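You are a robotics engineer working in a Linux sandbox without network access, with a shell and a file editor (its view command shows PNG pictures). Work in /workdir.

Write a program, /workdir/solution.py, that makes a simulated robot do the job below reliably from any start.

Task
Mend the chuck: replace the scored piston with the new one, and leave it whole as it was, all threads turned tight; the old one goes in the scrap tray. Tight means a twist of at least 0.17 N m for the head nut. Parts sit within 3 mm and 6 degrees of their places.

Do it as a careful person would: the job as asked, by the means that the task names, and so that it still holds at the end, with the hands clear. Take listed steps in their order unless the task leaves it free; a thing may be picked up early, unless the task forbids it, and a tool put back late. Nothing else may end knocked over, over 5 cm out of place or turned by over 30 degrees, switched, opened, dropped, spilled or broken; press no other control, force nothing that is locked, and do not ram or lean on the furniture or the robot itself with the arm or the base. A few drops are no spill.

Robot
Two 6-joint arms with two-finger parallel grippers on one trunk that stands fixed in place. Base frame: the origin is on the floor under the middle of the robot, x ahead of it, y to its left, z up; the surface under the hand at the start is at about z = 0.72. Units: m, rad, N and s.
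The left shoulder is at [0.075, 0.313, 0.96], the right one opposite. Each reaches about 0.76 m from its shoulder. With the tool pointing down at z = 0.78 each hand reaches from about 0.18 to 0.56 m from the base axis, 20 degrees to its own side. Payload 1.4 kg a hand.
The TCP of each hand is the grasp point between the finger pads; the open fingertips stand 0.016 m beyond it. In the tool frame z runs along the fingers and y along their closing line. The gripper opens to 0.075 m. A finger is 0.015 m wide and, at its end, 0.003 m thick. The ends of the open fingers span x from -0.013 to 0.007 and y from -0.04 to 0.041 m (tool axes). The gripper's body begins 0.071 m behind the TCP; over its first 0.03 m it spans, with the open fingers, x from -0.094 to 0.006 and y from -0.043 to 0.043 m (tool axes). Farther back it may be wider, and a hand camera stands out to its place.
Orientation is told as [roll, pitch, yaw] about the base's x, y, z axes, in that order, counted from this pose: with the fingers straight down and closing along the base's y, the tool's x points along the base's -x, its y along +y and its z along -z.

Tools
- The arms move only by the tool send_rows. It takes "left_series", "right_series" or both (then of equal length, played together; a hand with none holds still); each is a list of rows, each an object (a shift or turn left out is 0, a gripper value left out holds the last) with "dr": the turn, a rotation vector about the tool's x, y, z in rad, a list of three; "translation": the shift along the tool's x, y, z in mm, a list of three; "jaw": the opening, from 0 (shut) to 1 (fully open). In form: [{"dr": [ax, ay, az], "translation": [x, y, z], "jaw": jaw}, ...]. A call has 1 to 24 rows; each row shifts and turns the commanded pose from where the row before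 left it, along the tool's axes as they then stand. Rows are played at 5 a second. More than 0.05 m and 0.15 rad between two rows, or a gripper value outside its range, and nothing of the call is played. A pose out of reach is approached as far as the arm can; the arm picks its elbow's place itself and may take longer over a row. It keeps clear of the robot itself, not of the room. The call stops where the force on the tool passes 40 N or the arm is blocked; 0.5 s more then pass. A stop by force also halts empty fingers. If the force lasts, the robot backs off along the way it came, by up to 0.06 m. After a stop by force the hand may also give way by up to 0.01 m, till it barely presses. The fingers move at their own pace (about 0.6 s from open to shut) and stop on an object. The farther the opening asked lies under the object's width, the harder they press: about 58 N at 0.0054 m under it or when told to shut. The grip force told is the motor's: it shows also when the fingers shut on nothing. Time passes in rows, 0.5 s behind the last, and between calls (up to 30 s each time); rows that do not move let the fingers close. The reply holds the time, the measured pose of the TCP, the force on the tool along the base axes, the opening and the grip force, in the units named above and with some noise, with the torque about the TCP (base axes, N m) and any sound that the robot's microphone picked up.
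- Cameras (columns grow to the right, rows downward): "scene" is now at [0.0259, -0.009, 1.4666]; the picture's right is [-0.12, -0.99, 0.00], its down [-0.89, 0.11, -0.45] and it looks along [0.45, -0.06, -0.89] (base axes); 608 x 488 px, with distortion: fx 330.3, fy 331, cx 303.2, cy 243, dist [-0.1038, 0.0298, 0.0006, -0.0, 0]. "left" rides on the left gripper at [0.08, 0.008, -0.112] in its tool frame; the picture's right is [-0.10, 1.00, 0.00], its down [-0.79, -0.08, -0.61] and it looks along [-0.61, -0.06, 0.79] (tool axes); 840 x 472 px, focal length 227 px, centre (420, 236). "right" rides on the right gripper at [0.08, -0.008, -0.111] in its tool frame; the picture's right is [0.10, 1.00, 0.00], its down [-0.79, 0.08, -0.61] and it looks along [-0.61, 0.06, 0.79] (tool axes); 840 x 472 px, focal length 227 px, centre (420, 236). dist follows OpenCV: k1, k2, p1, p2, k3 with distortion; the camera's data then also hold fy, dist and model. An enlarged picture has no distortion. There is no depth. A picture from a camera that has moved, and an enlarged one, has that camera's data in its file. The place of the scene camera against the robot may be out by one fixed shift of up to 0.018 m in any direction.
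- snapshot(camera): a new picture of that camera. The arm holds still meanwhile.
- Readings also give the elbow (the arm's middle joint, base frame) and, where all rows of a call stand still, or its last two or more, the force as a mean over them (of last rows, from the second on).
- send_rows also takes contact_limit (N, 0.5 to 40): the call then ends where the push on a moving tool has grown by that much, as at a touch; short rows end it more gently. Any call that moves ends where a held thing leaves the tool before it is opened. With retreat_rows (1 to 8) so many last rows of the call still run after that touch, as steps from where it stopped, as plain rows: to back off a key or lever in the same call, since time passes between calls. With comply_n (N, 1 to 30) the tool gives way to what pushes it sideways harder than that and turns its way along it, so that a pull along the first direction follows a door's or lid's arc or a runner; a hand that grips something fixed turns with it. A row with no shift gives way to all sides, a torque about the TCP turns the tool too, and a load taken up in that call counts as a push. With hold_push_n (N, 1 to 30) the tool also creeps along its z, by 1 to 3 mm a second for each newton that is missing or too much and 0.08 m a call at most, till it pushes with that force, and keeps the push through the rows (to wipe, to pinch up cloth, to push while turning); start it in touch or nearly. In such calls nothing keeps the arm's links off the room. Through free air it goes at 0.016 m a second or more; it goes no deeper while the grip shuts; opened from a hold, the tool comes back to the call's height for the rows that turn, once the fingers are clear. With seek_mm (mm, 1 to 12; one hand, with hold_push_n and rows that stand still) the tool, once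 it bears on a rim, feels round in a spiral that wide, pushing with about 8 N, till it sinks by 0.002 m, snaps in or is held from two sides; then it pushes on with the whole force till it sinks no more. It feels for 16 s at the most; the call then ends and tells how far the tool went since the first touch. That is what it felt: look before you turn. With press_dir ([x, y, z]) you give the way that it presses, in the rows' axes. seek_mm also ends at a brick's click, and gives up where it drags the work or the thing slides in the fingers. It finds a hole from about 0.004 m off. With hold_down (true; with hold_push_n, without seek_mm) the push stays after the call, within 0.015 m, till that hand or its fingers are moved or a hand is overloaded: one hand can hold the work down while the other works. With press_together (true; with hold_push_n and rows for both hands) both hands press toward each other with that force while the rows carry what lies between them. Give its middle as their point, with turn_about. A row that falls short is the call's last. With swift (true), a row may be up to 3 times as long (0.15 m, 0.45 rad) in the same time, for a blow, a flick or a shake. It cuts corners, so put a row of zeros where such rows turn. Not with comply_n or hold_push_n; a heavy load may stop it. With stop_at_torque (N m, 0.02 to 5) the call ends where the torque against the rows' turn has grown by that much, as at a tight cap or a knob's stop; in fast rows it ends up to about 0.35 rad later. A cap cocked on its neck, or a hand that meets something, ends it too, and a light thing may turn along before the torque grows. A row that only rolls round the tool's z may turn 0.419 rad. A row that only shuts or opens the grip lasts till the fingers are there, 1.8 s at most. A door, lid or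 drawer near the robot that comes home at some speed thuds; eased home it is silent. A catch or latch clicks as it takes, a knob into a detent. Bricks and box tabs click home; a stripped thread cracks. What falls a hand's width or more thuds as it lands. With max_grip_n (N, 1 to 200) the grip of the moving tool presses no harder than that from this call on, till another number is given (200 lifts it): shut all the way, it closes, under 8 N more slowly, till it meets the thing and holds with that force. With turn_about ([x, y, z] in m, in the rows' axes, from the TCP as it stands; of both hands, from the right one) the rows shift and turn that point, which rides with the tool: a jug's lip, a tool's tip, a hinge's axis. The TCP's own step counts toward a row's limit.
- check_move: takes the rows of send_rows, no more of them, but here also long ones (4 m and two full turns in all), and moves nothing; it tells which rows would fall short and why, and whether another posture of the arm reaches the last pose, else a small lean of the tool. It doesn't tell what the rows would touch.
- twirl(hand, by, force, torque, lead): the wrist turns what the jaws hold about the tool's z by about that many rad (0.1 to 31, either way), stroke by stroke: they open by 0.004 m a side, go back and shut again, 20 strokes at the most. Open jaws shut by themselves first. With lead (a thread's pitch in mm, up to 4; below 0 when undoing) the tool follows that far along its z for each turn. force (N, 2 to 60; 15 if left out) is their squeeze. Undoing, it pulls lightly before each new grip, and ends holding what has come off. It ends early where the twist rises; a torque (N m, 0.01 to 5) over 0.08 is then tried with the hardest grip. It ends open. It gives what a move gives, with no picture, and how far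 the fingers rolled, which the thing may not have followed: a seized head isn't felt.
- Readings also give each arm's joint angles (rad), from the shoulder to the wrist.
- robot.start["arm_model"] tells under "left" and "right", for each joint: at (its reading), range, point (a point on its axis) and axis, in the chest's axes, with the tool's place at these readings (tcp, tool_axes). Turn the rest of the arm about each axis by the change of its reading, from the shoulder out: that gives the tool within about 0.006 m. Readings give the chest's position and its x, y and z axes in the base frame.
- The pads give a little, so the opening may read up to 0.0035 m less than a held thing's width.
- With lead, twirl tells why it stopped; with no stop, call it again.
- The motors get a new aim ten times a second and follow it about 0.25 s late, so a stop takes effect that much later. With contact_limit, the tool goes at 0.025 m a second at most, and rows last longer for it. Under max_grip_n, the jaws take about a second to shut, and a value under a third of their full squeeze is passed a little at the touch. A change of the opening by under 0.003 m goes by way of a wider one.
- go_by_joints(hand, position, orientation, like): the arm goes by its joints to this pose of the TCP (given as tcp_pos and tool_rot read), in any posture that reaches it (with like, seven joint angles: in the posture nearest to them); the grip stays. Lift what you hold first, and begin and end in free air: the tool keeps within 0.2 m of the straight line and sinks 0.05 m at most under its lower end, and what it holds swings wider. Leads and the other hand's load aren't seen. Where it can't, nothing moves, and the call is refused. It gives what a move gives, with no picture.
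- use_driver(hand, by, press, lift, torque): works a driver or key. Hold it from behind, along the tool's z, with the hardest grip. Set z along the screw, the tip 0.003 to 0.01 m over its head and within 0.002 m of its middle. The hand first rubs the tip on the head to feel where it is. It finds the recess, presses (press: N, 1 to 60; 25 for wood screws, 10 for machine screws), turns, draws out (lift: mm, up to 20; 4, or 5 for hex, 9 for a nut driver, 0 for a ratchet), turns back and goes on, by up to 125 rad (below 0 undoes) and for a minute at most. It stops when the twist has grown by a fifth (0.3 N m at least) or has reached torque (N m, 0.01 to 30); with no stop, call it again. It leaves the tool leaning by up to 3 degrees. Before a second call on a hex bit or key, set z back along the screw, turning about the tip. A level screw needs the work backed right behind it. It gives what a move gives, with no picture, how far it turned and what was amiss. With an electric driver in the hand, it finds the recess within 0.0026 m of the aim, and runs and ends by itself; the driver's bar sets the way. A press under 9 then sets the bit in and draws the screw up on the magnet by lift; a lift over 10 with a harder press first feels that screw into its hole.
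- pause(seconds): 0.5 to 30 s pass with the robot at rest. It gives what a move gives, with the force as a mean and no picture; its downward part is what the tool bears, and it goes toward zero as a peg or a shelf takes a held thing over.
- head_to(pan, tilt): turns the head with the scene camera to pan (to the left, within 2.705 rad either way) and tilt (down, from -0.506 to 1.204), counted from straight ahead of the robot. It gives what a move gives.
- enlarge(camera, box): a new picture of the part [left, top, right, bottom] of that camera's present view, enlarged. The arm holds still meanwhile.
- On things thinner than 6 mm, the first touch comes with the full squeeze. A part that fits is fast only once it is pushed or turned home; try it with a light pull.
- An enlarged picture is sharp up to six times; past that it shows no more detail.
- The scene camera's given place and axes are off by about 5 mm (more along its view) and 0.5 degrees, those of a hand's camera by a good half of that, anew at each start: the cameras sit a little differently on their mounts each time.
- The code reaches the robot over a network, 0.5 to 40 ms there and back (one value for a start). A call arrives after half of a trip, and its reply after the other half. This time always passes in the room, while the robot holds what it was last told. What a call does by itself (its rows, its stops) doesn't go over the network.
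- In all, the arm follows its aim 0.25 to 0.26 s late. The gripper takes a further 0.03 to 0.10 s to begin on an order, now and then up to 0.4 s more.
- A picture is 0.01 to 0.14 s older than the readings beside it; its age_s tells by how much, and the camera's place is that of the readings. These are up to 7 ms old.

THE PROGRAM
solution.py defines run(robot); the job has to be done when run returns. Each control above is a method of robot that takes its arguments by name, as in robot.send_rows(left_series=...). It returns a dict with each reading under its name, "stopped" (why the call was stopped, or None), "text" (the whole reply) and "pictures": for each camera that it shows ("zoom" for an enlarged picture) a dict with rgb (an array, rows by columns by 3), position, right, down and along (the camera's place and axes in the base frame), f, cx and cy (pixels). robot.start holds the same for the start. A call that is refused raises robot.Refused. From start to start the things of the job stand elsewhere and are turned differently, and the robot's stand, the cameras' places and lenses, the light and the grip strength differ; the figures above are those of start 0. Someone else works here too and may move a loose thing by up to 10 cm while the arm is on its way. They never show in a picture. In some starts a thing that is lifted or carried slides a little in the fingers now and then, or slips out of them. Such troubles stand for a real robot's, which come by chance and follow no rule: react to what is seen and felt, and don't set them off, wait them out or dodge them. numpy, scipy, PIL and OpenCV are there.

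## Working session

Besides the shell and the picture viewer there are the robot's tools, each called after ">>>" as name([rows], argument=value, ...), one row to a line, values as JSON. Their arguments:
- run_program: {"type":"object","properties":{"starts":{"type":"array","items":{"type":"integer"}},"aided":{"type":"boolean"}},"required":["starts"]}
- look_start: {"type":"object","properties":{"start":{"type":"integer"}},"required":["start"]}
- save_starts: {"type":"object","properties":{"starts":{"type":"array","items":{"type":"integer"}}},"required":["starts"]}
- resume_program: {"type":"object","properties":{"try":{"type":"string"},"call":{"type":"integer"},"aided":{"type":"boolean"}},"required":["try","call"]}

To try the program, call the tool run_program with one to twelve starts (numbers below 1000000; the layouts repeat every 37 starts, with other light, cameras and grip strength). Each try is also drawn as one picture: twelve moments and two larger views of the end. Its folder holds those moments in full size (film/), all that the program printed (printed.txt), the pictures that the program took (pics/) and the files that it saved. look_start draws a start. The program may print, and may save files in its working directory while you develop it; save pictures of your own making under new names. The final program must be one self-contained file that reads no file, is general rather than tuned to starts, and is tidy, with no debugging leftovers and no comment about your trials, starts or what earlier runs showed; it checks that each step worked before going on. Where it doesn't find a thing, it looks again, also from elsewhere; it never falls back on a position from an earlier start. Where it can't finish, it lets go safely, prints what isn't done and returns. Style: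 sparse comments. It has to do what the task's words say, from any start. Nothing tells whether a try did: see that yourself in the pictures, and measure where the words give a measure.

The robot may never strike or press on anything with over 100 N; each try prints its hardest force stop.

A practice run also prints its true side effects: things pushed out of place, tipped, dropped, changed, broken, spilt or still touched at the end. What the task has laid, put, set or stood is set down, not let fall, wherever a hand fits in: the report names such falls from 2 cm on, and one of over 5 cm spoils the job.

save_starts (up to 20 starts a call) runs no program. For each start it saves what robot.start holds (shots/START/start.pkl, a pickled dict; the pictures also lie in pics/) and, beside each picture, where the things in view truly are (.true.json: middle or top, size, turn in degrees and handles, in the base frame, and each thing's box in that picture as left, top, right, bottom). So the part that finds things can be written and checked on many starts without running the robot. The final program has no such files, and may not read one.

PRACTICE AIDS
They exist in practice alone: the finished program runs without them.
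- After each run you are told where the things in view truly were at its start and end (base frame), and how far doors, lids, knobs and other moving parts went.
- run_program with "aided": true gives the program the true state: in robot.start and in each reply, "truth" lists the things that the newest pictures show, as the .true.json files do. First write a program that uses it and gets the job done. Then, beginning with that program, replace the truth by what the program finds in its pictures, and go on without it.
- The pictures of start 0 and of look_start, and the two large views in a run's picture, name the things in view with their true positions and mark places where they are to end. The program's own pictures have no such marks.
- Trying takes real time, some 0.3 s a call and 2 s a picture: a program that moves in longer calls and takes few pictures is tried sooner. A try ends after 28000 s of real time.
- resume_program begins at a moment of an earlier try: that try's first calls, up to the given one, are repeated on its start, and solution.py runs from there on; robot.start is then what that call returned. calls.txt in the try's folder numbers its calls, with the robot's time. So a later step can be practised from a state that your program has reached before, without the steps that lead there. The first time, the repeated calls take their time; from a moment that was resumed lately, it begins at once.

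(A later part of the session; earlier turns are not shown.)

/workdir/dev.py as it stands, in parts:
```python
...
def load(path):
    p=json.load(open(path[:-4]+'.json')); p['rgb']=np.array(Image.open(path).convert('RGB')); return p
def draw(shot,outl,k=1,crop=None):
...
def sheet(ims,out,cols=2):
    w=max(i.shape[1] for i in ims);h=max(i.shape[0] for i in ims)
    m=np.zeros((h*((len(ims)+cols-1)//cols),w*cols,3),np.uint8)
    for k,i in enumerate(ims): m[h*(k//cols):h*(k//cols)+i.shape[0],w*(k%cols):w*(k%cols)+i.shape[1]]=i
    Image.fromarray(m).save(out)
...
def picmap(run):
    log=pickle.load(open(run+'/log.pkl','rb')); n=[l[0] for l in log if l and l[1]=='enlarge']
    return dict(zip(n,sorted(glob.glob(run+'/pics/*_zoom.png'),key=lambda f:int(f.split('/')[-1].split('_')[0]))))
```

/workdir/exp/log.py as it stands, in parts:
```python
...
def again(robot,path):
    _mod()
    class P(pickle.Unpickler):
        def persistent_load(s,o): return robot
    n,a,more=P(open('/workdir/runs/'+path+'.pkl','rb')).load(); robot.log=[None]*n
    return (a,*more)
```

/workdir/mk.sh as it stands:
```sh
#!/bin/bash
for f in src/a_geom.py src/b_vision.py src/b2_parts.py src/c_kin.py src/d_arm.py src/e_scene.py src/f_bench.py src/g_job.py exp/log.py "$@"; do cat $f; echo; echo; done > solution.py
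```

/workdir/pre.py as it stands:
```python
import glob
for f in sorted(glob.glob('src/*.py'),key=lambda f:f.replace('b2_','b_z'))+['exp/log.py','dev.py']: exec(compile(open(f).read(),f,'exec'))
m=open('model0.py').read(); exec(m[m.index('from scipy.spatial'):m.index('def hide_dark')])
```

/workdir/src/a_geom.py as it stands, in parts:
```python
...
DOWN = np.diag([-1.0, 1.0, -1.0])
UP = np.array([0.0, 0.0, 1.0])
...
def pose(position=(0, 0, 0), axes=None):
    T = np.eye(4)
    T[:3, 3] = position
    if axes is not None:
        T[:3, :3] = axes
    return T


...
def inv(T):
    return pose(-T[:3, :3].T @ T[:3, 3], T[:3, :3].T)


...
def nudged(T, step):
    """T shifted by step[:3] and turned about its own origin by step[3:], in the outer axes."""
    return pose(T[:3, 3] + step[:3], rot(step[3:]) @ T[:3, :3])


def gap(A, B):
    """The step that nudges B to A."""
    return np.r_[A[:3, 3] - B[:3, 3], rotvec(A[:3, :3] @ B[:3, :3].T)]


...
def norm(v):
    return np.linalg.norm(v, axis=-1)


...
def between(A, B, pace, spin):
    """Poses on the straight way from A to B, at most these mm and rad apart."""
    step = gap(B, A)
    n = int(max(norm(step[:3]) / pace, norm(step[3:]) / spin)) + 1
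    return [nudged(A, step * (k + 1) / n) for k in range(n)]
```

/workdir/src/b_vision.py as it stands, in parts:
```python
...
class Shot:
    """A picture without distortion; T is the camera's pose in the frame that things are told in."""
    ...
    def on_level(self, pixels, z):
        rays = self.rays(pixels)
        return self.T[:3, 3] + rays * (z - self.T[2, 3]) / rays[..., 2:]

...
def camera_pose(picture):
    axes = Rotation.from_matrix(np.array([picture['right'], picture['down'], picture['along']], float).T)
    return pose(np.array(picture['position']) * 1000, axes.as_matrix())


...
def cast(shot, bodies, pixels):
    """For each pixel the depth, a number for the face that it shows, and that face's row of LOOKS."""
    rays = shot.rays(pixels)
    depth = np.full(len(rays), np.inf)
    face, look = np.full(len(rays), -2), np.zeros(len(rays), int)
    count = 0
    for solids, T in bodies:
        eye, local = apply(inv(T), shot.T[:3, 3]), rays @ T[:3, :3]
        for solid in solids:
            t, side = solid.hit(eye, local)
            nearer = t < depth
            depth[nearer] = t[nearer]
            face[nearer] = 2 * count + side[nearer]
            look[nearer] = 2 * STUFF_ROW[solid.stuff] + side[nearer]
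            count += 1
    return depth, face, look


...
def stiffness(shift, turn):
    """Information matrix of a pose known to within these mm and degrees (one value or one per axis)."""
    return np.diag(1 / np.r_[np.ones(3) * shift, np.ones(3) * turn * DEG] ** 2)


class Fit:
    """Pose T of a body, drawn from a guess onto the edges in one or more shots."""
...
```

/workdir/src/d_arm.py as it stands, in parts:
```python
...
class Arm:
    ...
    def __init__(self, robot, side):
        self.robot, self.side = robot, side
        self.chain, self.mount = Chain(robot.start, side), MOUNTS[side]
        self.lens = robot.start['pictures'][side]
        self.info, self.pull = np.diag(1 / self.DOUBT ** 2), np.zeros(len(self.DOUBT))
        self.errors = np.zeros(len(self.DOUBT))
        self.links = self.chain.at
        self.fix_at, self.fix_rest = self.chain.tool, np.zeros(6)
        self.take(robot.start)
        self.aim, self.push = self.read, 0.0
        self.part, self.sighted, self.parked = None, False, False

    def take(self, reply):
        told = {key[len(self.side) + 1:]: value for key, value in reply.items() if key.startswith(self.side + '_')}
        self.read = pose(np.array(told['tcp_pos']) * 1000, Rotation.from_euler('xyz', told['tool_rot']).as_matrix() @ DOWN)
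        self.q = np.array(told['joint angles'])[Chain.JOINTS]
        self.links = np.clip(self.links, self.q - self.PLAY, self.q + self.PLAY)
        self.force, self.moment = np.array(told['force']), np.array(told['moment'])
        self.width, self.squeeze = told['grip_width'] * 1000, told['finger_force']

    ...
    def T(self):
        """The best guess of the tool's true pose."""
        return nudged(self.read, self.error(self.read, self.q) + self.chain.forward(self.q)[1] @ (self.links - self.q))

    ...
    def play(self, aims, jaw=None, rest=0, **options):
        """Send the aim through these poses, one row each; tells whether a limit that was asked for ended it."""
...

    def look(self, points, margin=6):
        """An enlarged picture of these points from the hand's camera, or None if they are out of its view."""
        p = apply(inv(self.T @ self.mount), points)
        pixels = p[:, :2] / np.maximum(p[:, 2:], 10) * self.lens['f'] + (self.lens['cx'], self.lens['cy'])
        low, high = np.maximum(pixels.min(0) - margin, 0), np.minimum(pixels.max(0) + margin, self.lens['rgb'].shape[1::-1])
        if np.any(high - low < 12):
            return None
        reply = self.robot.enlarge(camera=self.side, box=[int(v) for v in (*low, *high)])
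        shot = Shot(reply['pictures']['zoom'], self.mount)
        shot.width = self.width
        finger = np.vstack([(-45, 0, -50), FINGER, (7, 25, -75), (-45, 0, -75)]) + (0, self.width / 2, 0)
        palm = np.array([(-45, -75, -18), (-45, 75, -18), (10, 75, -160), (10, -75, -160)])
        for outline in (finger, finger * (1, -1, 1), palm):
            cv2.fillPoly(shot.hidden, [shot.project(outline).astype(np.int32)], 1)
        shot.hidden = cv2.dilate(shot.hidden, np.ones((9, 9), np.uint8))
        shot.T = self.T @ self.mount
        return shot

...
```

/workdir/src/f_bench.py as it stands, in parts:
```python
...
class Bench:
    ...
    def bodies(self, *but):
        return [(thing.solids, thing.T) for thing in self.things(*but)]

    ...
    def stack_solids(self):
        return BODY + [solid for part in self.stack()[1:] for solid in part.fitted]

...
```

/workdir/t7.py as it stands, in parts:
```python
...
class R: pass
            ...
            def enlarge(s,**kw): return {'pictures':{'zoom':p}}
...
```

View /tmp/m.png

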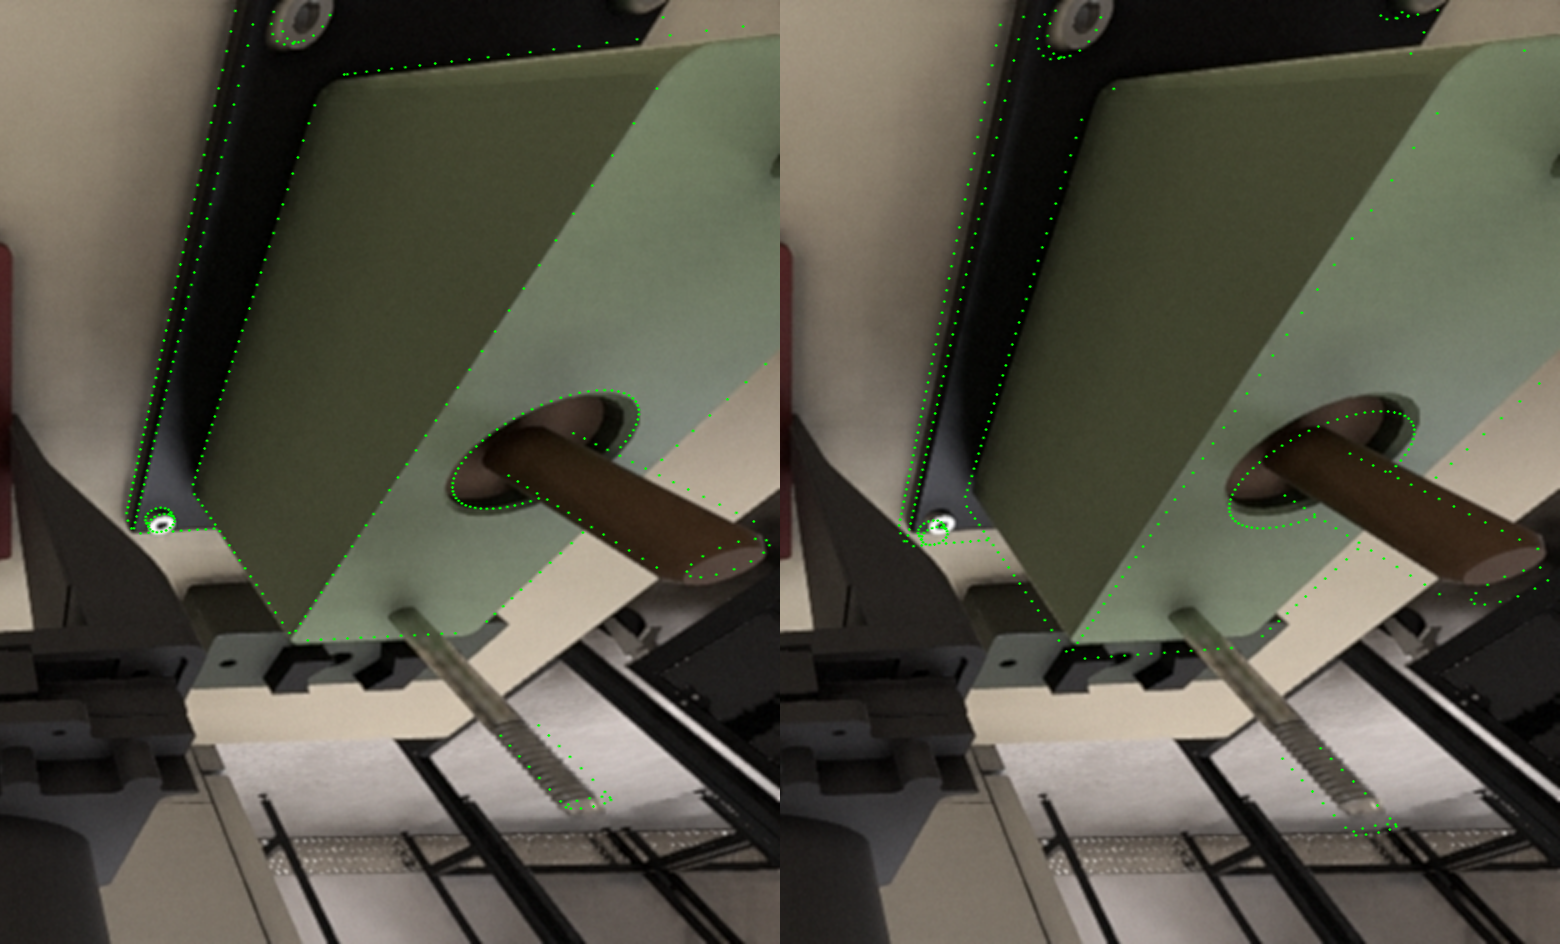

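```bash
cd /workdir && cat runs/016_start3/pics/247_zoom.json; echo; cat runs/016_start3/pics/246_zoom.json; echo; cat runs/016_start3/pics/000_left.json; echo; python3 - <<'E'
import pickle
log=pickle.load(open('runs/016_start3/log.pkl','rb'))
for k in (210,211,212,213): 
    l=log[k]; print(l[0],l[1],l[2] if l[1]=='enlarge' else '',l[3]['text'][:900]); print()
E
```

```text
{"position": [0.5697, 0.1672, 0.8438], "right": [-0.9852, 0.1638, -0.0495], "down": [0.0933, 0.7568, 0.6469], "along": [0.1434, 0.6327, -0.761], "f": 227.2, "cx": 420.0, "cy": 236.0, "age_s": 0.017}
{"position": [0.5683, 0.1667, 0.8419], "right": [-0.9854, 0.1644, -0.0425], "down": [0.0984, 0.7568, 0.6462], "along": [0.1384, 0.6326, -0.762], "f": 485.3, "cx": 452.0, "cy": 318.2, "age_s": 0.037}
{"position": [0.2301, 0.2522, 1.1028], "right": [0.0989, 0.9951, -0.0088], "down": [0.7816, -0.0723, 0.6196], "along": [0.6159, -0.0682, -0.7849], "f": 227.2, "cx": 420.0, "cy": 236.0, "age_s": 0.036}
211 send_rows  t: 324.1
left_tcp_pos: [0.5864, 0.2487, 0.7312]
left_tool_rot: [-0.042, -0.038, 1.505]
left_force: [-2.3, 0.7, -0.7]
left_moment: [0.07, -0.12, -0.02]
left_grip_width: 0.0469
left_finger_force: 58.8
left_joint angles: [0.026, 1.292, 0.0, 0.759, 1.047, 1.607, 1.527]
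left_elbow: [0.3341, 0.293, 1.0328]
right_tcp_pos: [0.2634, -0.3207, 1.077]
right_tool_rot: [0.002, -0.443, -0.004]
right_force: [-0.2, -0.2, 0.9]
right_moment: [-0.02, -0.01, 0.0]
right_grip_width: 0.075
right_finger_force: 0.0
right_joint angles: [-0.122, -0.41, 0.0, 1.766, 1.344, 1.518, -0.108]
right_elbow: [-0.025, -0.29, 1.202]
left joints allow a turn about the tool's z of: [0.349, -0.524]
chest position: [0.0001, -0.0, 0.9599]
chest axes: [[1.0, 0.0, 0.0], [0.0, 1.0, 0.0], [0.0, 0.0, 1.0]]
head pan, tilt: [-0.091, 1.077]

212 enlarge {'camera': 'left', 'box': [322, 87, 488, 308]} 2.14 times; it has an f, cx and cy of its own

213 enlarge {'camera': 'left', 'box': [497, 0, 840, 472]} 1.00 times; it has an f, cx and cy of its own

214 send_rows  t: 325.1
left_tcp_pos: [0.587, 0.2503, 0.7363]
left_tool_rot: [-0.047, -0.036, 1.503]
left_force: [-15.9, -0.1, 1.3]
left_moment: [0.03, -0.11, 0.07]
left_grip_width: 0.0469
left_finger_force: 59.0
left_joint angles: [0.023, 1.278, 0.0, 0.77, 1.045, 1.606, 1.524]
left_elbow: [0.3331, 0.294, 1.037]
right_tcp_pos: [0.2634, -0.3207, 1.077]
right_tool_rot: [0.002, -0.443, -0.004]
right_force: [-0.5, 0.5, -0.5]
right_moment: [0.0, 0.02, 0.01]
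right_grip_width: 0.075
right_finger_force: 0.0
right_joint angles: [-0.122, -0.41, 0.0, 1.766, 1.344, 1.518, -0.108]
right_elbow: [-0.025, -0.29, 1.202]
left joints allow a turn about the tool's z of: [0.349, -0.524]
chest position: [0.0001, -0.0, 0.9599]
chest axes: [[1.0, 0.0, 0.0], [0.0, 1.0, 0.0], [0.0, 0.0, 1.0]]
head pan, tilt: [-0.091, 1.077]
```

```bash
cd /workdir && cat > t10.py <<'E'
exec(open('pre.py').read())
class R: pass
r=R(); j,=again(r,'016_start3/s10')
log=pickle.load(open('runs/016_start3/log.pkl','rb')); pm=picmap('runs/016_start3')
a=j.arm; a.take(log[210][3]); p=load(pm[213]); s=Shot(p,a.T@a.mount)
C=j.chuck.T; S=j.stack_solids()
rng=np.random.default_rng(0); out=[]
for k in range(30):
    f=Fit([s],S,nudged(C,rng.normal(size=6)*[1,1,1,1,1,1]*U),stiffness(10,3),slack=1.5); out.append(f)
out.sort(key=lambda f:-f.score)
for f in out[::3]: print('%.3f'%f.score,f.count,gap(C@inv(f.T)@a.T,a.T)/U)
for k in (.97,.98,.99,1,1.01,1.02,1.03,1.05):
    s.f=227.2*k; f=Fit([s],S,C,stiffness(10,3),slack=3);f=Fit([s],S,f.T,stiffness(10,3));print(k,'%.3f'%f.score,f.count,gap(C@inv(f.T)@a.T,a.T)/U)
s.f=227.2
sheet([draw(s,out[0].outlines,2)[:,900:]],'/tmp/m.png',1)
E
python3 t10.py
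```

```text
0.657 420 [-0.11 -0.9   0.3   0.14 -0.24 -0.06]
0.653 399 [-0.11 -0.97  0.26  0.17 -0.24 -0.11]
0.652 400 [-0.11 -0.96  0.26  0.17 -0.23 -0.1 ]
0.652 400 [-0.11 -0.96  0.26  0.17 -0.23 -0.11]
0.652 400 [-0.11 -0.96  0.27  0.17 -0.23 -0.11]
0.652 400 [-0.11 -0.96  0.27  0.17 -0.23 -0.1 ]
0.652 399 [-0.12 -0.96  0.26  0.17 -0.23 -0.11]
0.652 399 [-0.12 -0.96  0.26  0.17 -0.23 -0.11]
0.652 399 [-0.11 -0.97  0.26  0.17 -0.24 -0.11]
0.652 400 [-0.11 -0.96  0.27  0.17 -0.23 -0.1 ]
0.97 0.645 400 [ 1.04 -0.5  -0.12  0.23 -1.07 -0.68]
0.98 0.650 400 [ 0.66 -0.7  -0.05  0.22 -0.78 -0.52]
0.99 0.652 399 [ 0.25 -0.79  0.07  0.2  -0.5  -0.3 ]
1 0.652 399 [-0.11 -0.97  0.26  0.17 -0.23 -0.11]
1.01 0.642 402 [-0.44 -1.07  0.54  0.09 -0.    0.15]
1.02 0.642 403 [-0.76 -1.29  0.78  0.11  0.24  0.28]
1.03 0.632 408 [-0.96 -1.64  1.03  0.08  0.61  0.49]
1.05 0.627 408 [-1.27 -2.21  1.76  0.26  1.26  0.74]
```

View /tmp/m.png

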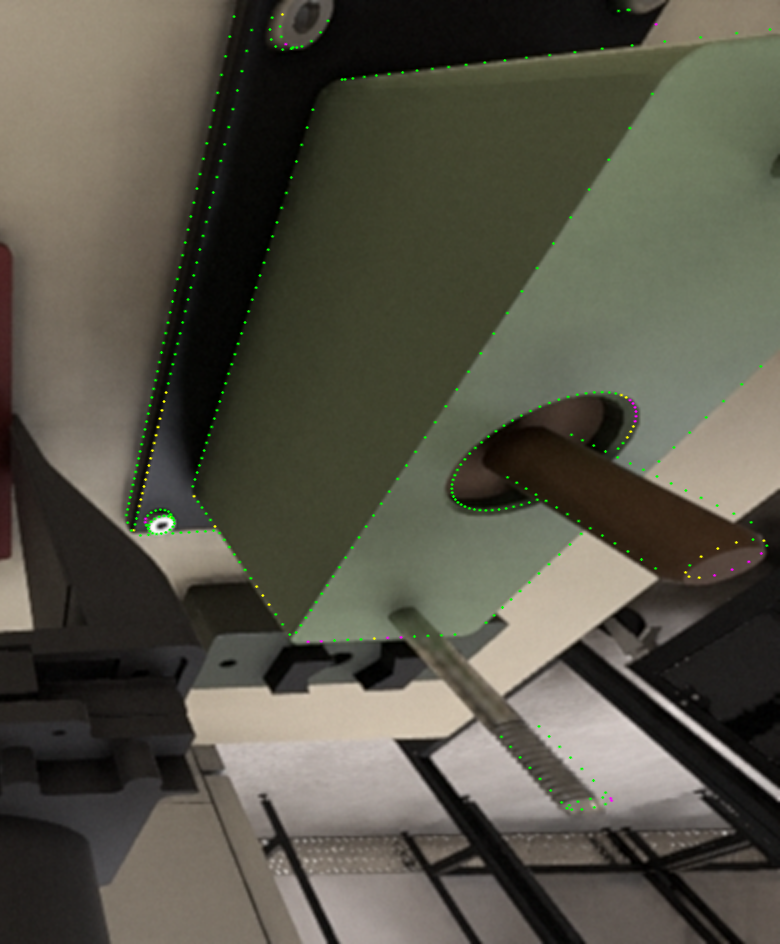

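```bash
cd /workdir && cat > t11.py <<'E'
exec(open('pre.py').read())
for run in sorted(glob.glob('runs/016_*')):
    log=pickle.load(open(run+'/log.pkl','rb')); pm=picmap(run)
    told={}; out=[]
    last=None
    for l in log:
        if l[1]!='enlarge': last=l[3]; continue
        side=l[2]['camera']
        if side=='scene': continue
        p=json.load(open(pm[l[0]][:-4]+'.json'))
        read=pose(np.array(last[side+'_tcp_pos'])*1000,Rotation.from_euler('xyz',last[side+'_tool_rot']).as_matrix()@DOWN)
        told.setdefault(side,[]).append((l[0],read,camera_pose(p)))
    for side,v in told.items():
        M=[inv(r)@c for _,r,c in v]; M0=nudged(M[0],np.median([gap(m,M[0]) for m in M],0))
        g=[(n,gap(c@inv(M0),r)/U) for n,r,c in v]
        print(run,side,len(g),'median',np.median([norm(x[:3]) for n,x in g]),M0[:3,3])
        for n,x in g:
            if norm(x[:3])>.6: print('   ',n,x)
print([k for k in log[25][3]], log[25][1])
E
python3 t11.py
```

```text
runs/016_start1 right 71 median 0.34569442412668716 [  80.44   -7.54 -111.29]
    39 [-0.76  0.19 -0.07  0.1   0.    0.07]
    129 [-1.15  0.01 -0.24  0.22 -0.05 -0.05]
    219 [ 0.02  0.7   0.1   0.03 -0.06 -0.02]
    276 [-0.53  0.41  0.15  0.02 -0.02  0.07]
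    284 [-0.87  0.05 -0.26  0.15  0.06  0.04]
    286 [-0.66 -0.22 -0.2   0.18 -0.06 -0.03]
    287 [-0.66 -0.33 -0.39  0.18 -0.08 -0.04]
    293 [-0.66 -0.16 -0.71  0.09 -0.01  0.02]
    411 [ 0.11  0.75 -0.28 -0.03 -0.08  0.02]
    412 [ 0.1   0.75 -0.38 -0.04 -0.07  0.02]
    542 [-0.65 -0.21 -0.21  0.12  0.09  0.04]
    543 [-0.66 -0.22 -0.11  0.13  0.09  0.03]
    553 [ 0.17  0.59  0.49  0.06 -0.16 -0.04]
    554 [ 0.45  0.35  0.69  0.11 -0.19 -0.06]
runs/016_start23 left 31 median 0.6453239417180026 [  80.26    7.71 -113.19]
    19 [-0.62  0.58  0.09 -0.01 -0.02  0.  ]
    21 [-0.44  0.47  0.06 -0.03 -0.04 -0.01]
    31 [-0.45  0.6  -0.04 -0.01 -0.07  0.02]
    35 [-0.61 -0.94 -0.07  0.08 -0.09  0.02]
    115 [-0.54 -0.65  0.04 -0.   -0.01 -0.01]
    116 [-0.91 -1.19 -0.21  0.04 -0.01 -0.07]
    125 [-0.52 -0.6   0.06  0.04 -0.06  0.05]
    252 [-0.88 -0.39  0.33 -0.01 -0.09  0.04]
    255 [-0.64  0.27 -0.24 -0.11 -0.18  0.03]
    259 [-0.62 -0.04  0.12 -0.09 -0.21  0.05]
    261 [-0.66  0.17 -0.38 -0.09 -0.03  0.06]
    262 [-0.64 -0.06 -0.17 -0.1  -0.04  0.04]
    269 [-0.71  0.35  0.5  -0.   -0.14  0.08]
    271 [-0.92  0.74 -0.79  0.14  0.07  0.09]
    295 [-0.71 -0.14 -0.41 -0.06 -0.15  0.01]
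    298 [-0.85 -0.15 -0.09 -0.05 -0.19  0.07]
    303 [-0.91 -0.27 -0.06 -0.12 -0.13 -0.02]
runs/016_start3 left 41 median 0.7864329654942214 [  80.32    7.84 -113.35]
    24 [-0.4   0.53  0.1  -0.01 -0.03 -0.02]
    28 [-0.56  0.84  0.05 -0.04 -0.08  0.02]
    32 [ 0.32  0.03  0.6   0.04 -0.05  0.01]
    34 [-0.37  1.12  0.18  0.01 -0.05 -0.04]
    38 [-0.89  0.24 -0.3   0.06 -0.06  0.05]
    89 [-0.62  0.56 -0.13  0.03  0.01  0.07]
    90 [-0.63  0.55 -0.12  0.03  0.01  0.07]
    96 [-0.75  0.09 -0.22  0.03 -0.1  -0.04]
    98 [-1.19  0.05 -0.04  0.06 -0.04 -0.03]
    148 [-0.92 -0.12 -0.29 -0.01 -0.07  0.  ]
    149 [-0.78 -0.19 -0.24 -0.05 -0.09 -0.  ]
    158 [-0.65  0.17  0.22  0.02 -0.03  0.05]
    160 [-0.68  0.23 -0.13  0.12  0.07  0.01]
    163 [-0.89  0.23 -0.87  0.07  0.1   0.03]
    169 [-0.86  0.73 -0.24  0.01 -0.02 -0.04]
    179 [-0.61  0.33 -0.19 -0.01 -0.02  0.01]
    191 [-0.45  1.08  0.31  0.06 -0.06  0.06]
    192 [-0.46  1.08  0.3   0.06 -0.06  0.07]
    198 [-0.46  0.97  0.15 -0.04 -0.12 -0.05]
    201 [-1.13  0.48  0.38  0.14 -0.02 -0.03]
    204 [-0.92  0.35  0.03  0.04 -0.03  0.04]
    209 [-0.69  0.13 -0.36  0.07 -0.01 -0.04]
    212 [ 0.62  1.72  1.15  0.09 -0.32  0.01]
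    213 [ 2.75  2.24  3.19  0.09 -0.73  0.05]
    221 [ 0.13  1.3   0.52 -0.01 -0.14  0.03]
    253 [-0.46 -1.06  0.41  0.09  0.   -0.09]
runs/016_start6 left 69 median 0.5501004443748305 [  80.38    8.02 -112.89]
    26 [-0.1   0.65 -0.06  0.05  0.03  0.03]
    30 [0.56 0.37 0.39 0.05 0.01 0.05]
    32 [-0.06  0.94  0.11 -0.04  0.02  0.02]
    36 [-0.9   0.33 -0.16  0.02  0.01 -0.03]
    86 [-0.68 -0.06 -0.23 -0.03  0.06 -0.  ]
    94 [-0.7   0.02 -0.11 -0.06  0.03 -0.02]
    96 [-1.23  0.39 -0.11 -0.06  0.06  0.04]
    148 [-0.19  0.87 -0.21 -0.01 -0.02  0.02]
    149 [-0.29  0.96 -0.11 -0.02 -0.02  0.02]
    155 [-0.12  0.87  0.05 -0.01  0.01 -0.02]
    161 [-0.62  0.26 -0.12 -0.03 -0.01 -0.04]
    165 [-0.53  0.35 -0.05 -0.03 -0.   -0.  ]
    194 [-0.65  0.4   0.12 -0.08  0.09  0.03]
    197 [-1.    0.25  0.05 -0.06  0.08 -0.06]
    202 [-0.83  0.29 -0.29  0.01  0.09 -0.01]
    205 [-0.63 -0.16  0.06  0.04  0.01  0.02]
    309 [-0.74  0.43 -0.14 -0.03  0.08 -0.01]
    312 [-0.37 -0.61  0.1   0.02 -0.01 -0.05]
    338 [-0.94  0.26 -0.15 -0.04 -0.01 -0.05]
    339 [-1.01  0.36  0.25 -0.04 -0.03 -0.04]
    355 [-0.19  0.62 -0.22 -0.03  0.07 -0.06]
    356 [-0.3   0.63 -0.22 -0.03  0.07 -0.06]
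    364 [-0.19  0.98  0.03  0.05  0.02  0.  ]
    365 [-0.18  0.88  0.13  0.06  0.01 -0.  ]
    499 [-0.44  0.9  -0.07  0.03 -0.02  0.03]
    500 [-0.44  0.9   0.03  0.03 -0.02  0.03]
runs/016_start6 right 14 median 0.2962576658617586 [  79.67   -7.84 -111.21]
    245 [ 0.17 -0.6  -0.05  0.01  0.07 -0.  ]
['stopped', 'text', '2.34 times; it has an f, cx and cy of its own', 'truth'] enlarge
```

```bash
cd /workdir && cat > t11.py <<'E'
exec(open('pre.py').read())
from scipy.optimize import least_squares
for run in sorted(glob.glob('runs/016_*')):
    log=pickle.load(open(run+'/log.pkl','rb')); pm=picmap(run)
    told={}; out=[]
    last=None
    for l in log:
        if l[1]!='enlarge': last=l[3]; continue
        side=l[2]['camera']
        if side=='scene': continue
        p=json.load(open(pm[l[0]][:-4]+'.json'))
        read=pose(np.array(last[side+'_tcp_pos'])*1000,Rotation.from_euler('xyz',last[side+'_tool_rot']).as_matrix()@DOWN)
        told.setdefault(side,[]).append((l[0],read,camera_pose(p)))
    for side,v in told.items():
        M0=inv(v[0][1])@v[0][2]
        def res(x): return np.array([gap(c@inv(nudged(M0,x[:6]*U)),nudged(r,x[6:]*U))/U for n,r,c in v])
        x=least_squares(lambda x:np.r_[(res(x)*[1,1,1,3,3,3]).ravel(),x*.02],np.zeros(12),loss='soft_l1',f_scale=.2).x
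        g=res(x); print(run,side,x,'median',np.median(norm(g[:,:3])))
        for (n,_,_),x in zip(v,g):
            if norm(x[:3])>.5: print('   ',n,x)
E
python3 t11.py
```

```text
runs/016_start1 right [-0.42 -0.52 -0.59  0.04  0.08 -0.04 -0.4   0.23 -0.33  0.09 -0.07 -0.02] median 0.27261225650879867
    219 [ 0.02  0.62  0.13  0.03 -0.03 -0.01]
    222 [ 0.26 -0.57  0.03 -0.02  0.03 -0.03]
    236 [-0.29  0.43 -0.02  0.04  0.01  0.05]
    263 [ 0.16 -0.58  0.26  0.02  0.   -0.08]
    272 [ 0.41  0.3  -0.27 -0.    0.04 -0.05]
    276 [-0.44  0.47  0.17  0.   -0.02  0.07]
    293 [ 0.09 -0.14 -0.68 -0.08  0.    0.02]
    349 [ 0.41  0.27 -0.13 -0.02 -0.01  0.03]
    350 [ 0.41  0.47 -0.03 -0.02 -0.01  0.04]
    372 [-0.03  0.42  0.35  0.03 -0.01 -0.02]
    553 [ 0.19  0.23  0.48  0.06 -0.05 -0.03]
    554 [ 0.47 -0.01  0.68  0.11 -0.08 -0.05]
runs/016_start23 left [-0.99 -0.2   1.08  0.04  0.08  0.06 -0.59  0.08  1.07  0.01 -0.09  0.08] median 0.31090743168257956
    115 [-0.44 -0.6  -0.03 -0.02  0.02 -0.02]
    116 [-0.82 -1.14 -0.28  0.02  0.03 -0.08]
    269 [ 0.06  0.15  0.53  0.05 -0.11  0.05]
    271 [-0.77  0.75 -0.83  0.12  0.1   0.08]
runs/016_start3 left [-0.8  -0.36  1.64  0.08  0.07  0.06 -0.74  0.54  1.6   0.04 -0.05  0.02] median 0.2897624886045142
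    163 [-0.06  0.01 -0.81  0.02  0.11  0.02]
    169 [-0.03  0.51 -0.17 -0.05 -0.01 -0.05]
    201 [-0.3   0.26  0.44  0.08 -0.   -0.05]
    212 [ 1.08  0.77  1.17  0.06 -0.23  0.01]
    213 [ 3.19  1.29  3.21  0.07 -0.64  0.04]
    221 [ 0.6   0.36  0.55 -0.04 -0.05  0.03]
    251 [ 0.36  0.52  0.1   0.02 -0.07  0.12]
runs/016_start6 left [-0.66 -0.14  1.42 -0.07 -0.02  0.18 -0.49  0.53  1.42 -0.01  0.02  0.1 ] median 0.26928147874041936
    168 [ 0.01 -0.48  0.25  0.02  0.04  0.02]
    205 [-0.5  -0.4   0.07  0.06  0.01  0.02]
    223 [ 0.27  0.18  0.38 -0.03 -0.04  0.04]
    312 [-0.16 -0.54  0.04  0.03 -0.01 -0.05]
runs/016_start6 right [ 0.73 -0.09 -0.53  0.01  0.01  0.01  0.54  0.23 -0.37 -0.04  0.01  0.01] median 0.20753197221165715
    243 [ 0.24  0.46 -0.08  0.04 -0.03 -0.02]
```

```bash
cd /workdir && python3 - <<'E'
import re
def sub(path,a,b,n=1):
    s=open(path).read(); assert s.count(a)>=1,(path,a); open(path,'w').write(s.replace(a,b,n))
open('ed.py','w').write('''def sub(path,a,b):
    path='/workdir/src/'+path if '/' not in path else path
    s=open(path).read(); assert s.count(a)==1,(path,s.count(a),a); open(path,'w').write(s.replace(a,b))
def method(path,name,new):
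    """replace a def (method or function) by new text"""
    import re
    path='/workdir/src/'+path
    L=open(path).read().split('\\n'); k=[i for i,l in enumerate(L) if re.match(r'\\s*def '+name+r'\\(',l)]; assert len(k)==1,(name,k); k=k[0]
    ind=len(L[k])-len(L[k].lstrip()); e=k+1
    while e<len(L) and (not L[e].strip() or len(L[e])-len(L[e].lstrip())>ind): e+=1
    while not L[e-1].strip(): e-=1
    new=new.strip('\\n').split('\\n') if new.strip() else []
    if not new: e+=1
    open(path,'w').write('\\n'.join(L[:k]+new+L[e:]))
''')
exec(open('ed.py').read())
sub('b_vision.py',"depth = np.full(len(rays), np.inf)","depth = np.full(len(rays), 1e6)")
sub('d_arm.py',"""        reply = self.robot.enlarge(camera=self.side, box=[int(v) for v in (*low, *high)])
        shot = Shot(reply['pictures']['zoom'], self.mount)
""","""        shot = Shot(self.still_picture([int(v) for v in (*low, *high)]), self.mount)
""")
sub('d_arm.py',"""    def look(self""","""    def still_picture(self, box):
        \"\"\"An enlarged picture, taken anew if the arm has swayed since it was last read.\"\"\"
        for _ in range(4):
            picture = self.robot.enlarge(camera=self.side, box=box)['pictures']['zoom']
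            sway = gap(camera_pose(picture) @ inv(self.told_mount), self.read)
            self.told_mount = inv(self.read) @ camera_pose(picture)
            if norm(sway[:3]) < 1.6:
                break
            print('  sway', sway / U)  #D
            self.play([], rest=1)
        return picture

    def look(self""")
sub('d_arm.py',"        self.aim, self.push = self.read, 0.0\n        self.part,","        self.told_mount = inv(self.read) @ camera_pose(self.lens)\n        self.aim, self.push = self.read, 0.0\n        self.part,")
sub('a_geom.py',"""    return [nudged(A, step * (k + 1) / n) for k in range(n)]
""","""    return [nudged(A, step * (k + 1) / n) for k in range(n)]


def eased(path):
    \"\"\"The same path with a gentle start and end, so that the soft arm does not swing.\"\"\"
    n = len(path)
    at = np.convolve(np.clip(np.arange(-4, n + 4), 0, n - 1), np.ones(5) / 5, 'valid')
    return list(np.array([np.interp(at, np.arange(n), column) for column in np.transpose(path)]).T)
""")
E
grep -n "STEP\|BRING\|LIFT\|spot\|entered\|pressed\|held\|see \|put " runs/016_start1/out.txt | cut -c1-140; grep -n "STEP\|BRING\|LIFT\|spot\|SWEEP\|held\|see \|put " runs/016_start23/out.txt | cut -c1-140
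```

```text
1:STEP 0 look_round [] cpu 0
5:STEP 1 unscrew ['head nut'] cpu 14
55:STEP 2 set_aside [] cpu 18
56:  spot head nut [ 56.14 -87.96   0.  ] 2.5
58:  held 119 head nut 0.56 75 [ 1.38  0.03 -0.01 -0.01 -0.02  0.  ]
60:123 put -0.3 T [395.5 -87.9 742.3] aim-read [-1.2  1.4 -6.4  0.2 -0.1  0.3] F [-2.  -2.7  5. ] M [-0.05  0.08 -0.03] w 23.5 59
61:  see 127 head nut 15 ('0.66 95', array([402.34, -90.33, 720.02]), array([ 1.98, -1.73,  0.02, -0.  , -0.14,  0.  ]))
62:STEP 3 unscrew ['head nut'] cpu 18
92:STEP 4 set_aside [] cpu 21
93:  spot head nut [123.91 -64.99   0.  ] 3.1
95:  held 201 head nut 0.76 50 [ 0.65  0.03 -0.   -0.01 -0.02 -0.  ]
97:205 put -0.7 T [ 368.7 -151.8  740.4] aim-read [-0.8 -1.  -6.2 -0.3  0.1  0.1] F [-1.9  1.1  3.7] M [ 0.    0.   -0.02] w 23.8 59
98:  see 209 head nut 15 ('0.78 74', array([ 368.25, -152.24,  720.01]), array([-0.35,  0.21,  0.01,  0.01,  0.01,  0.  ]))
99:STEP 5 lift_off ['jaw head'] cpu 21
100:LIFT jaw head 1.3762668458390932 12.0
106:  held 219 jaw head 0.72 237 [-0.3   0.17 -0.17 -0.12  0.07  0.13]
107:STEP 6 set_aside [] cpu 22
108:  spot jaw head [-68.25 -99.89   0.  ] 4.4
110:  held 221 jaw head 0.72 240 [ 0.86 -0.01  3.63 -0.   -0.38  0.08]
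112:225 put 0.2 T [477.1   5.3 747.1] aim-read [ 3.7  4.2 -1.   0.6 -1.   0.4] F [ 6.8  5.5 -1.6] M [-0.14  0.17 -0.06] w 44.0 59
113:  see 229 jaw head 15 ('0.75 271', array([478.42,   7.26, 720.07]), array([-0.4 ,  0.18,  0.07,  0.1 , -0.03,  0.04]))
114:STEP 7 lift_off ['guide bush'] cpu 22
115:LIFT guide bush 0.0 8.0
121:  held 240 guide bush 0.54 80 [ 0.16 -0.04  0.96 -0.01 -0.01  0.  ]
122:STEP 8 set_aside [] cpu 23
123:  spot guide bush [134.61  59.51   0.  ] 3.2
125:  held 242 guide bush 0.60 81 [-0.38  0.13  0.55  0.   -0.05 -0.  ]
127:247 put -1.2 T [ 446.6 -247.3  742.3] aim-read [-2.  -0.9 -5.9 -0.4  0.2 -0.2] F [-3.   0.3  3. ] M [-0.03 -0.02  0.01] w 24.6 59
128:  see 251 guide bush 15 ('0.68 107', array([ 449.56, -247.77,  719.73]), array([ 0.1 , -0.14, -0.27, -0.01, -0.07,  0.  ]))
129:STEP 9 lift_off ['gasket'] cpu 23
130:LIFT gasket 1.3762668458390932 12.0
136:  held 260 gasket 0.61 174 [-0.23  0.   -0.27  0.36 -0.24 -0.07]
137:STEP 10 set_aside [] cpu 24
138:  spot gasket [ -1.38 104.09   0.  ] 5.4
140:  held 262 gasket 0.66 175 [ 0.06  0.02 -0.15  0.24  0.02 -0.03]
142:266 put 2.7 T [ 574.6 -186.9  737.6] aim-read [ -1.3   1.5 -10.    0.3   0.2   0.1] F [-3.2 -1.3  1.6] M [ 0.   -0.11  0.05] w 47.0 59
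143:  see 270 gasket 15 ('0.72 199', array([ 579.21, -183.98,  720.71]), array([2.3 , 0.5 , 0.71, 0.  , 0.01, 0.23]))
145:STEP 11 lift_off ['scored piston'] cpu 25
146:LIFT scored piston 0.0 14.999999999999998
152:  held 282 scored piston 0.64 158 [-0.04  0.08 -1.11 -0.01 -0.01  0.  ]
153:STEP 12 scrap_old [] cpu 26
155:  see 284 scrap tray 24 ('0.47 328', array([ 266.26, -296.48,  719.12]), array([-0.6 , -2.2 , -0.88, -0.12, -0.12,  0.38]))
157:  held 286 scored piston 0.51 157 [ 0.22 -0.06 -0.46 -0.02 -0.    0.  ]
159:289 put -0.8 T [ 265.4 -290.5  762.1] aim-read [-1.1 -1.1 -5.7 -0.5 -0.1 -0. ] F [ 1.6 -2.   8.6] M [0.01 0.23 0.03] w 8.6 59
160:  see 293 scored piston 15 ('0.51 199', array([ 266.06, -295.35,  724.02]), array([-0.22,  0.14,  0.02, -0.06,  0.1 ,  0.  ]))
162:STEP 13 refit ['new piston'] cpu 26
163:BRING new piston 0.0 14.999999999999998 right
166:  see 296 new piston 20 ('0.80 201', array([ 367.41, -225.1 ,  721.68]), array([ 0.13, -1.7 ,  1.68, -0.05, -0.07,  0.  ]))
169:  held 306 new piston 0.79 168 [-0.38 -0.04 -0.16  0.01 -0.03 -0.  ]
172:311 entered -10.0 T [ 497.7 -112.8  817.8] aim-read [ 0.5  0.2 -2.1  0.2 -0.1 -0.1] F [-1.9  0.   0.6] M [-0.01  0.04 -0.01] w 8.9 58
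174:313 pressed -0.4 T [ 497.1 -113.   807.5] aim-read [-10.8  -3.7 -15.1  -1.3   2.6   0.1] F [-10.3  -2.4   4.3] M [-0.03 -0.15 -0.08] w 8
176:STEP 14 refit ['gasket'] cpu 27
177:BRING gasket 2.726854624398801 12.0 right
180:  see 320 gasket 20 ('0.71 199', array([ 578.23, -182.61,  719.47]), array([-0.98,  1.37, -1.24,  0.  ,  0.01,  0.05]))
183:  held 331 gasket 0.63 177 [-0.07  0.13 -0.76 -1.03 -0.12  0.29]
186:341 entered -8.4 T [ 499.8 -110.8  834.4] aim-read [ 0.6 -0.7 -3.8 -0.2  0.1 -0.1] F [ 0.7 -0.8  0.1] M [0.   0.07 0.04] w 46.7 59
188:343 pressed -1.1 T [ 499.8 -111.2  802.7] aim-read [ -9.   -4.8 -15.2  -1.    2.4  -0.1] F [-2.  -1.3  3.5] M [-0.18  0.13  0.  ] w 46.7
190:STEP 15 refit ['guide bush'] cpu 29
191:BRING guide bush 0.34906585039886595 8.0 right
194:  see 350 guide bush 20 ('0.69 107', array([ 448.89, -245.74,  718.82]), array([-0.66,  2.03, -0.91,  0.01, -0.06, -0.  ]))
197:  held 358 guide bush 0.51 81 [-0.31  0.07 -0.44 -0.01 -0.07  0.  ]
200:363 entered -8.2 T [ 500.4 -110.6  824.4] aim-read [-0.2 -1.3 -4.1  0.  -0.1 -0. ] F [-5.6 -2.1  0.2] M [-0.02  0.02 -0.03] w 24.6 59
202:365 pressed -0.7 T [ 499.4 -111.7  808.3] aim-read [ -5.6  -3.1 -12.   -0.8   1.6  -0.1] F [7.6 2.9 3.1] M [ 0.06 -0.06  0.03] w 24.6 59
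204:STEP 16 refit ['jaw head'] cpu 30
205:BRING jaw head 1.6298556431819513 12.0 right
208:  see 372 jaw head 20 ('0.75 271', array([480.09,   6.76, 719.69]), array([ 1.67, -0.51, -0.38,  0.07, -0.  , -0.45]))
211:  held 382 jaw head 0.72 238 [-0.78  0.23 -1.36 -0.4  -0.39  0.21]
214:390 entered -12.5 T [ 498.7 -113.9  835. ] aim-read [ 3.   1.9  6.   0.4 -1.2 -0.3] F [ 1.   0.5 -2. ] M [-0.05  0.1   0.01] w 44.0 59
216:392 pressed -0.9 T [ 498.8 -114.3  812.6] aim-read [-5.4 -2.5 -8.8 -0.6  1.3 -0.1] F [-6.6 -3.1  1.8] M [ 0.32 -0.23  0.06] w 44.0 59
219:STEP 17 screw_on ['head nut'] cpu 31
223:  see 399 head nut 20 ('0.79 75', array([ 368.82, -152.67,  720.  ]), array([ 0.56, -0.44, -0.01,  0.01,  0.02, -0.  ]))
226:  held 411 head nut 0.73 50 [-1.4   0.   -0.   -0.   -0.01 -0.  ]
335:STEP 18 screw_on ['head nut'] cpu 34
339:  see 543 head nut 20 ('0.70 95', array([401.02, -89.11, 720.01]), array([-1.32,  1.22, -0.01, -0.06, -0.12,  0.  ]))
342:  held 553 head nut 0.69 75 [ 0.1   0.04 -0.01  0.02 -0.1  -0.01]
1:STEP 0 look_round [] cpu 0
6:STEP 1 unscrew ['head nut'] cpu 13
21:SWEEP [ 22.   -97.79  58.21]
52:STEP 2 set_aside [] cpu 17
53:  spot head nut [-21.21 -89.38   0.  ] 0.8
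55:  held 115 head nut 0.51 77 [ 1.3   0.01 -0.   -0.02 -0.1   0.01]
57:119 put -0.4 T [446.  105.3 747.4] aim-read [-2.2  1.4 -6.5  0.1  0.2  0. ] F [0.4 0.6 3.2] M [0.06 0.03 0.02] w 23.8 55
58:  see 123 head nut 15 ('0.75 93', array([450.01, 103.43, 720.01]), array([-0.29,  0.27,  0.01, -0.11, -0.15,  0.  ]))
59:STEP 3 unscrew ['head nut'] cpu 18
60:SWEEP [ 32.   -88.72  31.28]
101:STEP 4 set_aside [] cpu 21
102:  spot head nut [-85.21 -88.96   0.  ] 1.7
104:  held 242 head nut 0.51 85 [-0.28  0.23 -0.   -0.   -0.08  0.  ]
106:246 put -0.4 T [443.8 168.9 741.8] aim-read [-3.5  2.  -5.9  0.4  0.9  0.2] F [-4.7  1.6  3.7] M [-0.04  0.06 -0.02] w 23.9 56
107:  see 250 head nut 15 ('0.65 108', array([452.68, 166.4 , 720.02]), array([ 0.6 ,  0.09,  0.02, -0.11, -0.26,  0.  ]))
108:STEP 5 lift_off ['jaw head'] cpu 21
109:LIFT jaw head 4.003560901940778 -12.0
115:  held 259 jaw head 0.69 189 [ 0.1  -0.13 -0.19  0.24  0.23  0.01]
116:STEP 6 set_aside [] cpu 22
117:  spot jaw head [-165.1   -72.43    0.  ] 4.4
119:  held 261 jaw head 0.77 187 [-0.63  0.11  1.86 -0.21 -1.18 -0.1 ]
121:265 put 0.8 T [468.  247.5 744. ] aim-read [-3.3 -0.2 -2.6 -0.3  0.7 -0.3] F [-13.7   1.4   2.8] M [ 0.01  0.11 -0.01] w 43.9 55
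122:  see 269 jaw head 15 ('0.79 237', array([464.87, 247.82, 722.28]), array([ 0.47,  0.33,  2.28,  0.01,  0.08, -0.08]))
123:STEP 7 lift_off ['guide bush'] cpu 24
124:LIFT guide bush 1.0 18.0
130:  held 283 guide bush 0.54 85 [-1.75 -0.13 -0.61  0.01 -0.1  -0.  ]
131:STEP 8 set_aside [] cpu 25
132:  spot guide bush [ 58.79 -89.92   0.  ] 2.3
134:  held 285 guide bush 0.57 85 [ 0.07  0.01 -0.14  0.01 -0.08 -0.  ]
136:288 put -1.6 T [442.6  28.2 742.1] aim-read [-0.3 -0.2 -5.6 -0.1  0.2 -0.2] F [-4.   2.5  2.3] M [ 0.03 -0.01 -0.01] w 24.7 55
137:  see 292 guide bush 15 ('0.65 117', array([447.72,  25.18, 719.61]), array([-0.4 ,  0.96, -0.39, -0.04, -0.06, -0.  ]))
138:STEP 9 lift_off ['gasket'] cpu 26
139:LIFT gasket 4.003560901940778 -12.0
145:  held 303 gasket 0.64 170 [-0.65  0.   -0.34  0.32  0.02  0.15]
146:STEP 10 set_aside [] cpu 26
152:    print('STEP',k,s[0].__name__,[p.name for p in s[1:]],'cpu %.0f'%time.process_time()); s[0](*s[1:])
155:    self.put(arm, self.free_spot(part, near, lambda T: self.stance(arm, part, T, part.in_hand)[0]))
157:  File "solution.py", line 1138, in free_spot
```

```bash
cd /workdir && cat > t12.py <<'E'
exec(open('pre.py').read())
class R: pass
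r=R(); j,=again(r,'016_start3/s12')
log=pickle.load(open('runs/016_start3/log.pkl','rb')); pm=picmap('runs/016_start3')
a=j.arm; ims=[]
for n,part in((251,j.old),(253,j.new)):
    a.take(log[n-2][3]); p=load(pm[n]); s=Shot(p,a.T@a.mount)
    px=(458,270) if n==251 else (400,360)
    P=s.on_level(px,724+7+16)-UP*16; print(P,part.T[:3,3])
    f=Fit([s],part.solids,pose(P),stiffness((30,30,5),(.1,.1,20)),j.bodies(part),search=8,slack=3); print(f.score,f.count,f.T[:3,3])
    ims.append(draw(s,f.outlines,4,25))
    o=f.outlines[0]
    for k in np.unique(o.owner): print(k,(o.owner==k).sum(),o.weight[o.owner==k].mean())
sheet(ims,'/tmp/m.png')
for q in[(400,290),(400,300),(400,315),(400,330),(400,340),(400,355),(520,300),(100,100),(400,420),(385,420)]: print(q,s.rgb[q[1],q[0]])
E
python3 t12.py
```

```text
[439.31 -43.19 731.  ] [437.24 -46.42 731.89]
0.5389978308755716 208 [437.21 -46.31 732.  ]
0 72 0.515594729273526
1 40 0.5548244409387267
2 40 0.5700323857101489
3 43 0.5436646220305299
4 13 0.5089905000890159
[ 381.13 -307.44  731.  ] [ 363.21 -272.49  724.  ]
0.3203491095999385 220 [ 386.85 -319.8   725.61]
0 73 0.17375788654349983
1 46 0.34175289725773106
2 46 0.44143650335307333
3 43 0.47764985309598473
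4 12 0.10223519025721833
(400, 290) [28 41 59]
(400, 300) [ 7 17 36]
(400, 315) [33 44 61]
(400, 330) [ 9 22 44]
(400, 340) [56 57 66]
(400, 355) [75 72 70]
(520, 300) [49 61 82]
(100, 100) [117 105  89]
(400, 420) [67 62 57]
(385, 420) [108  99  92]
```

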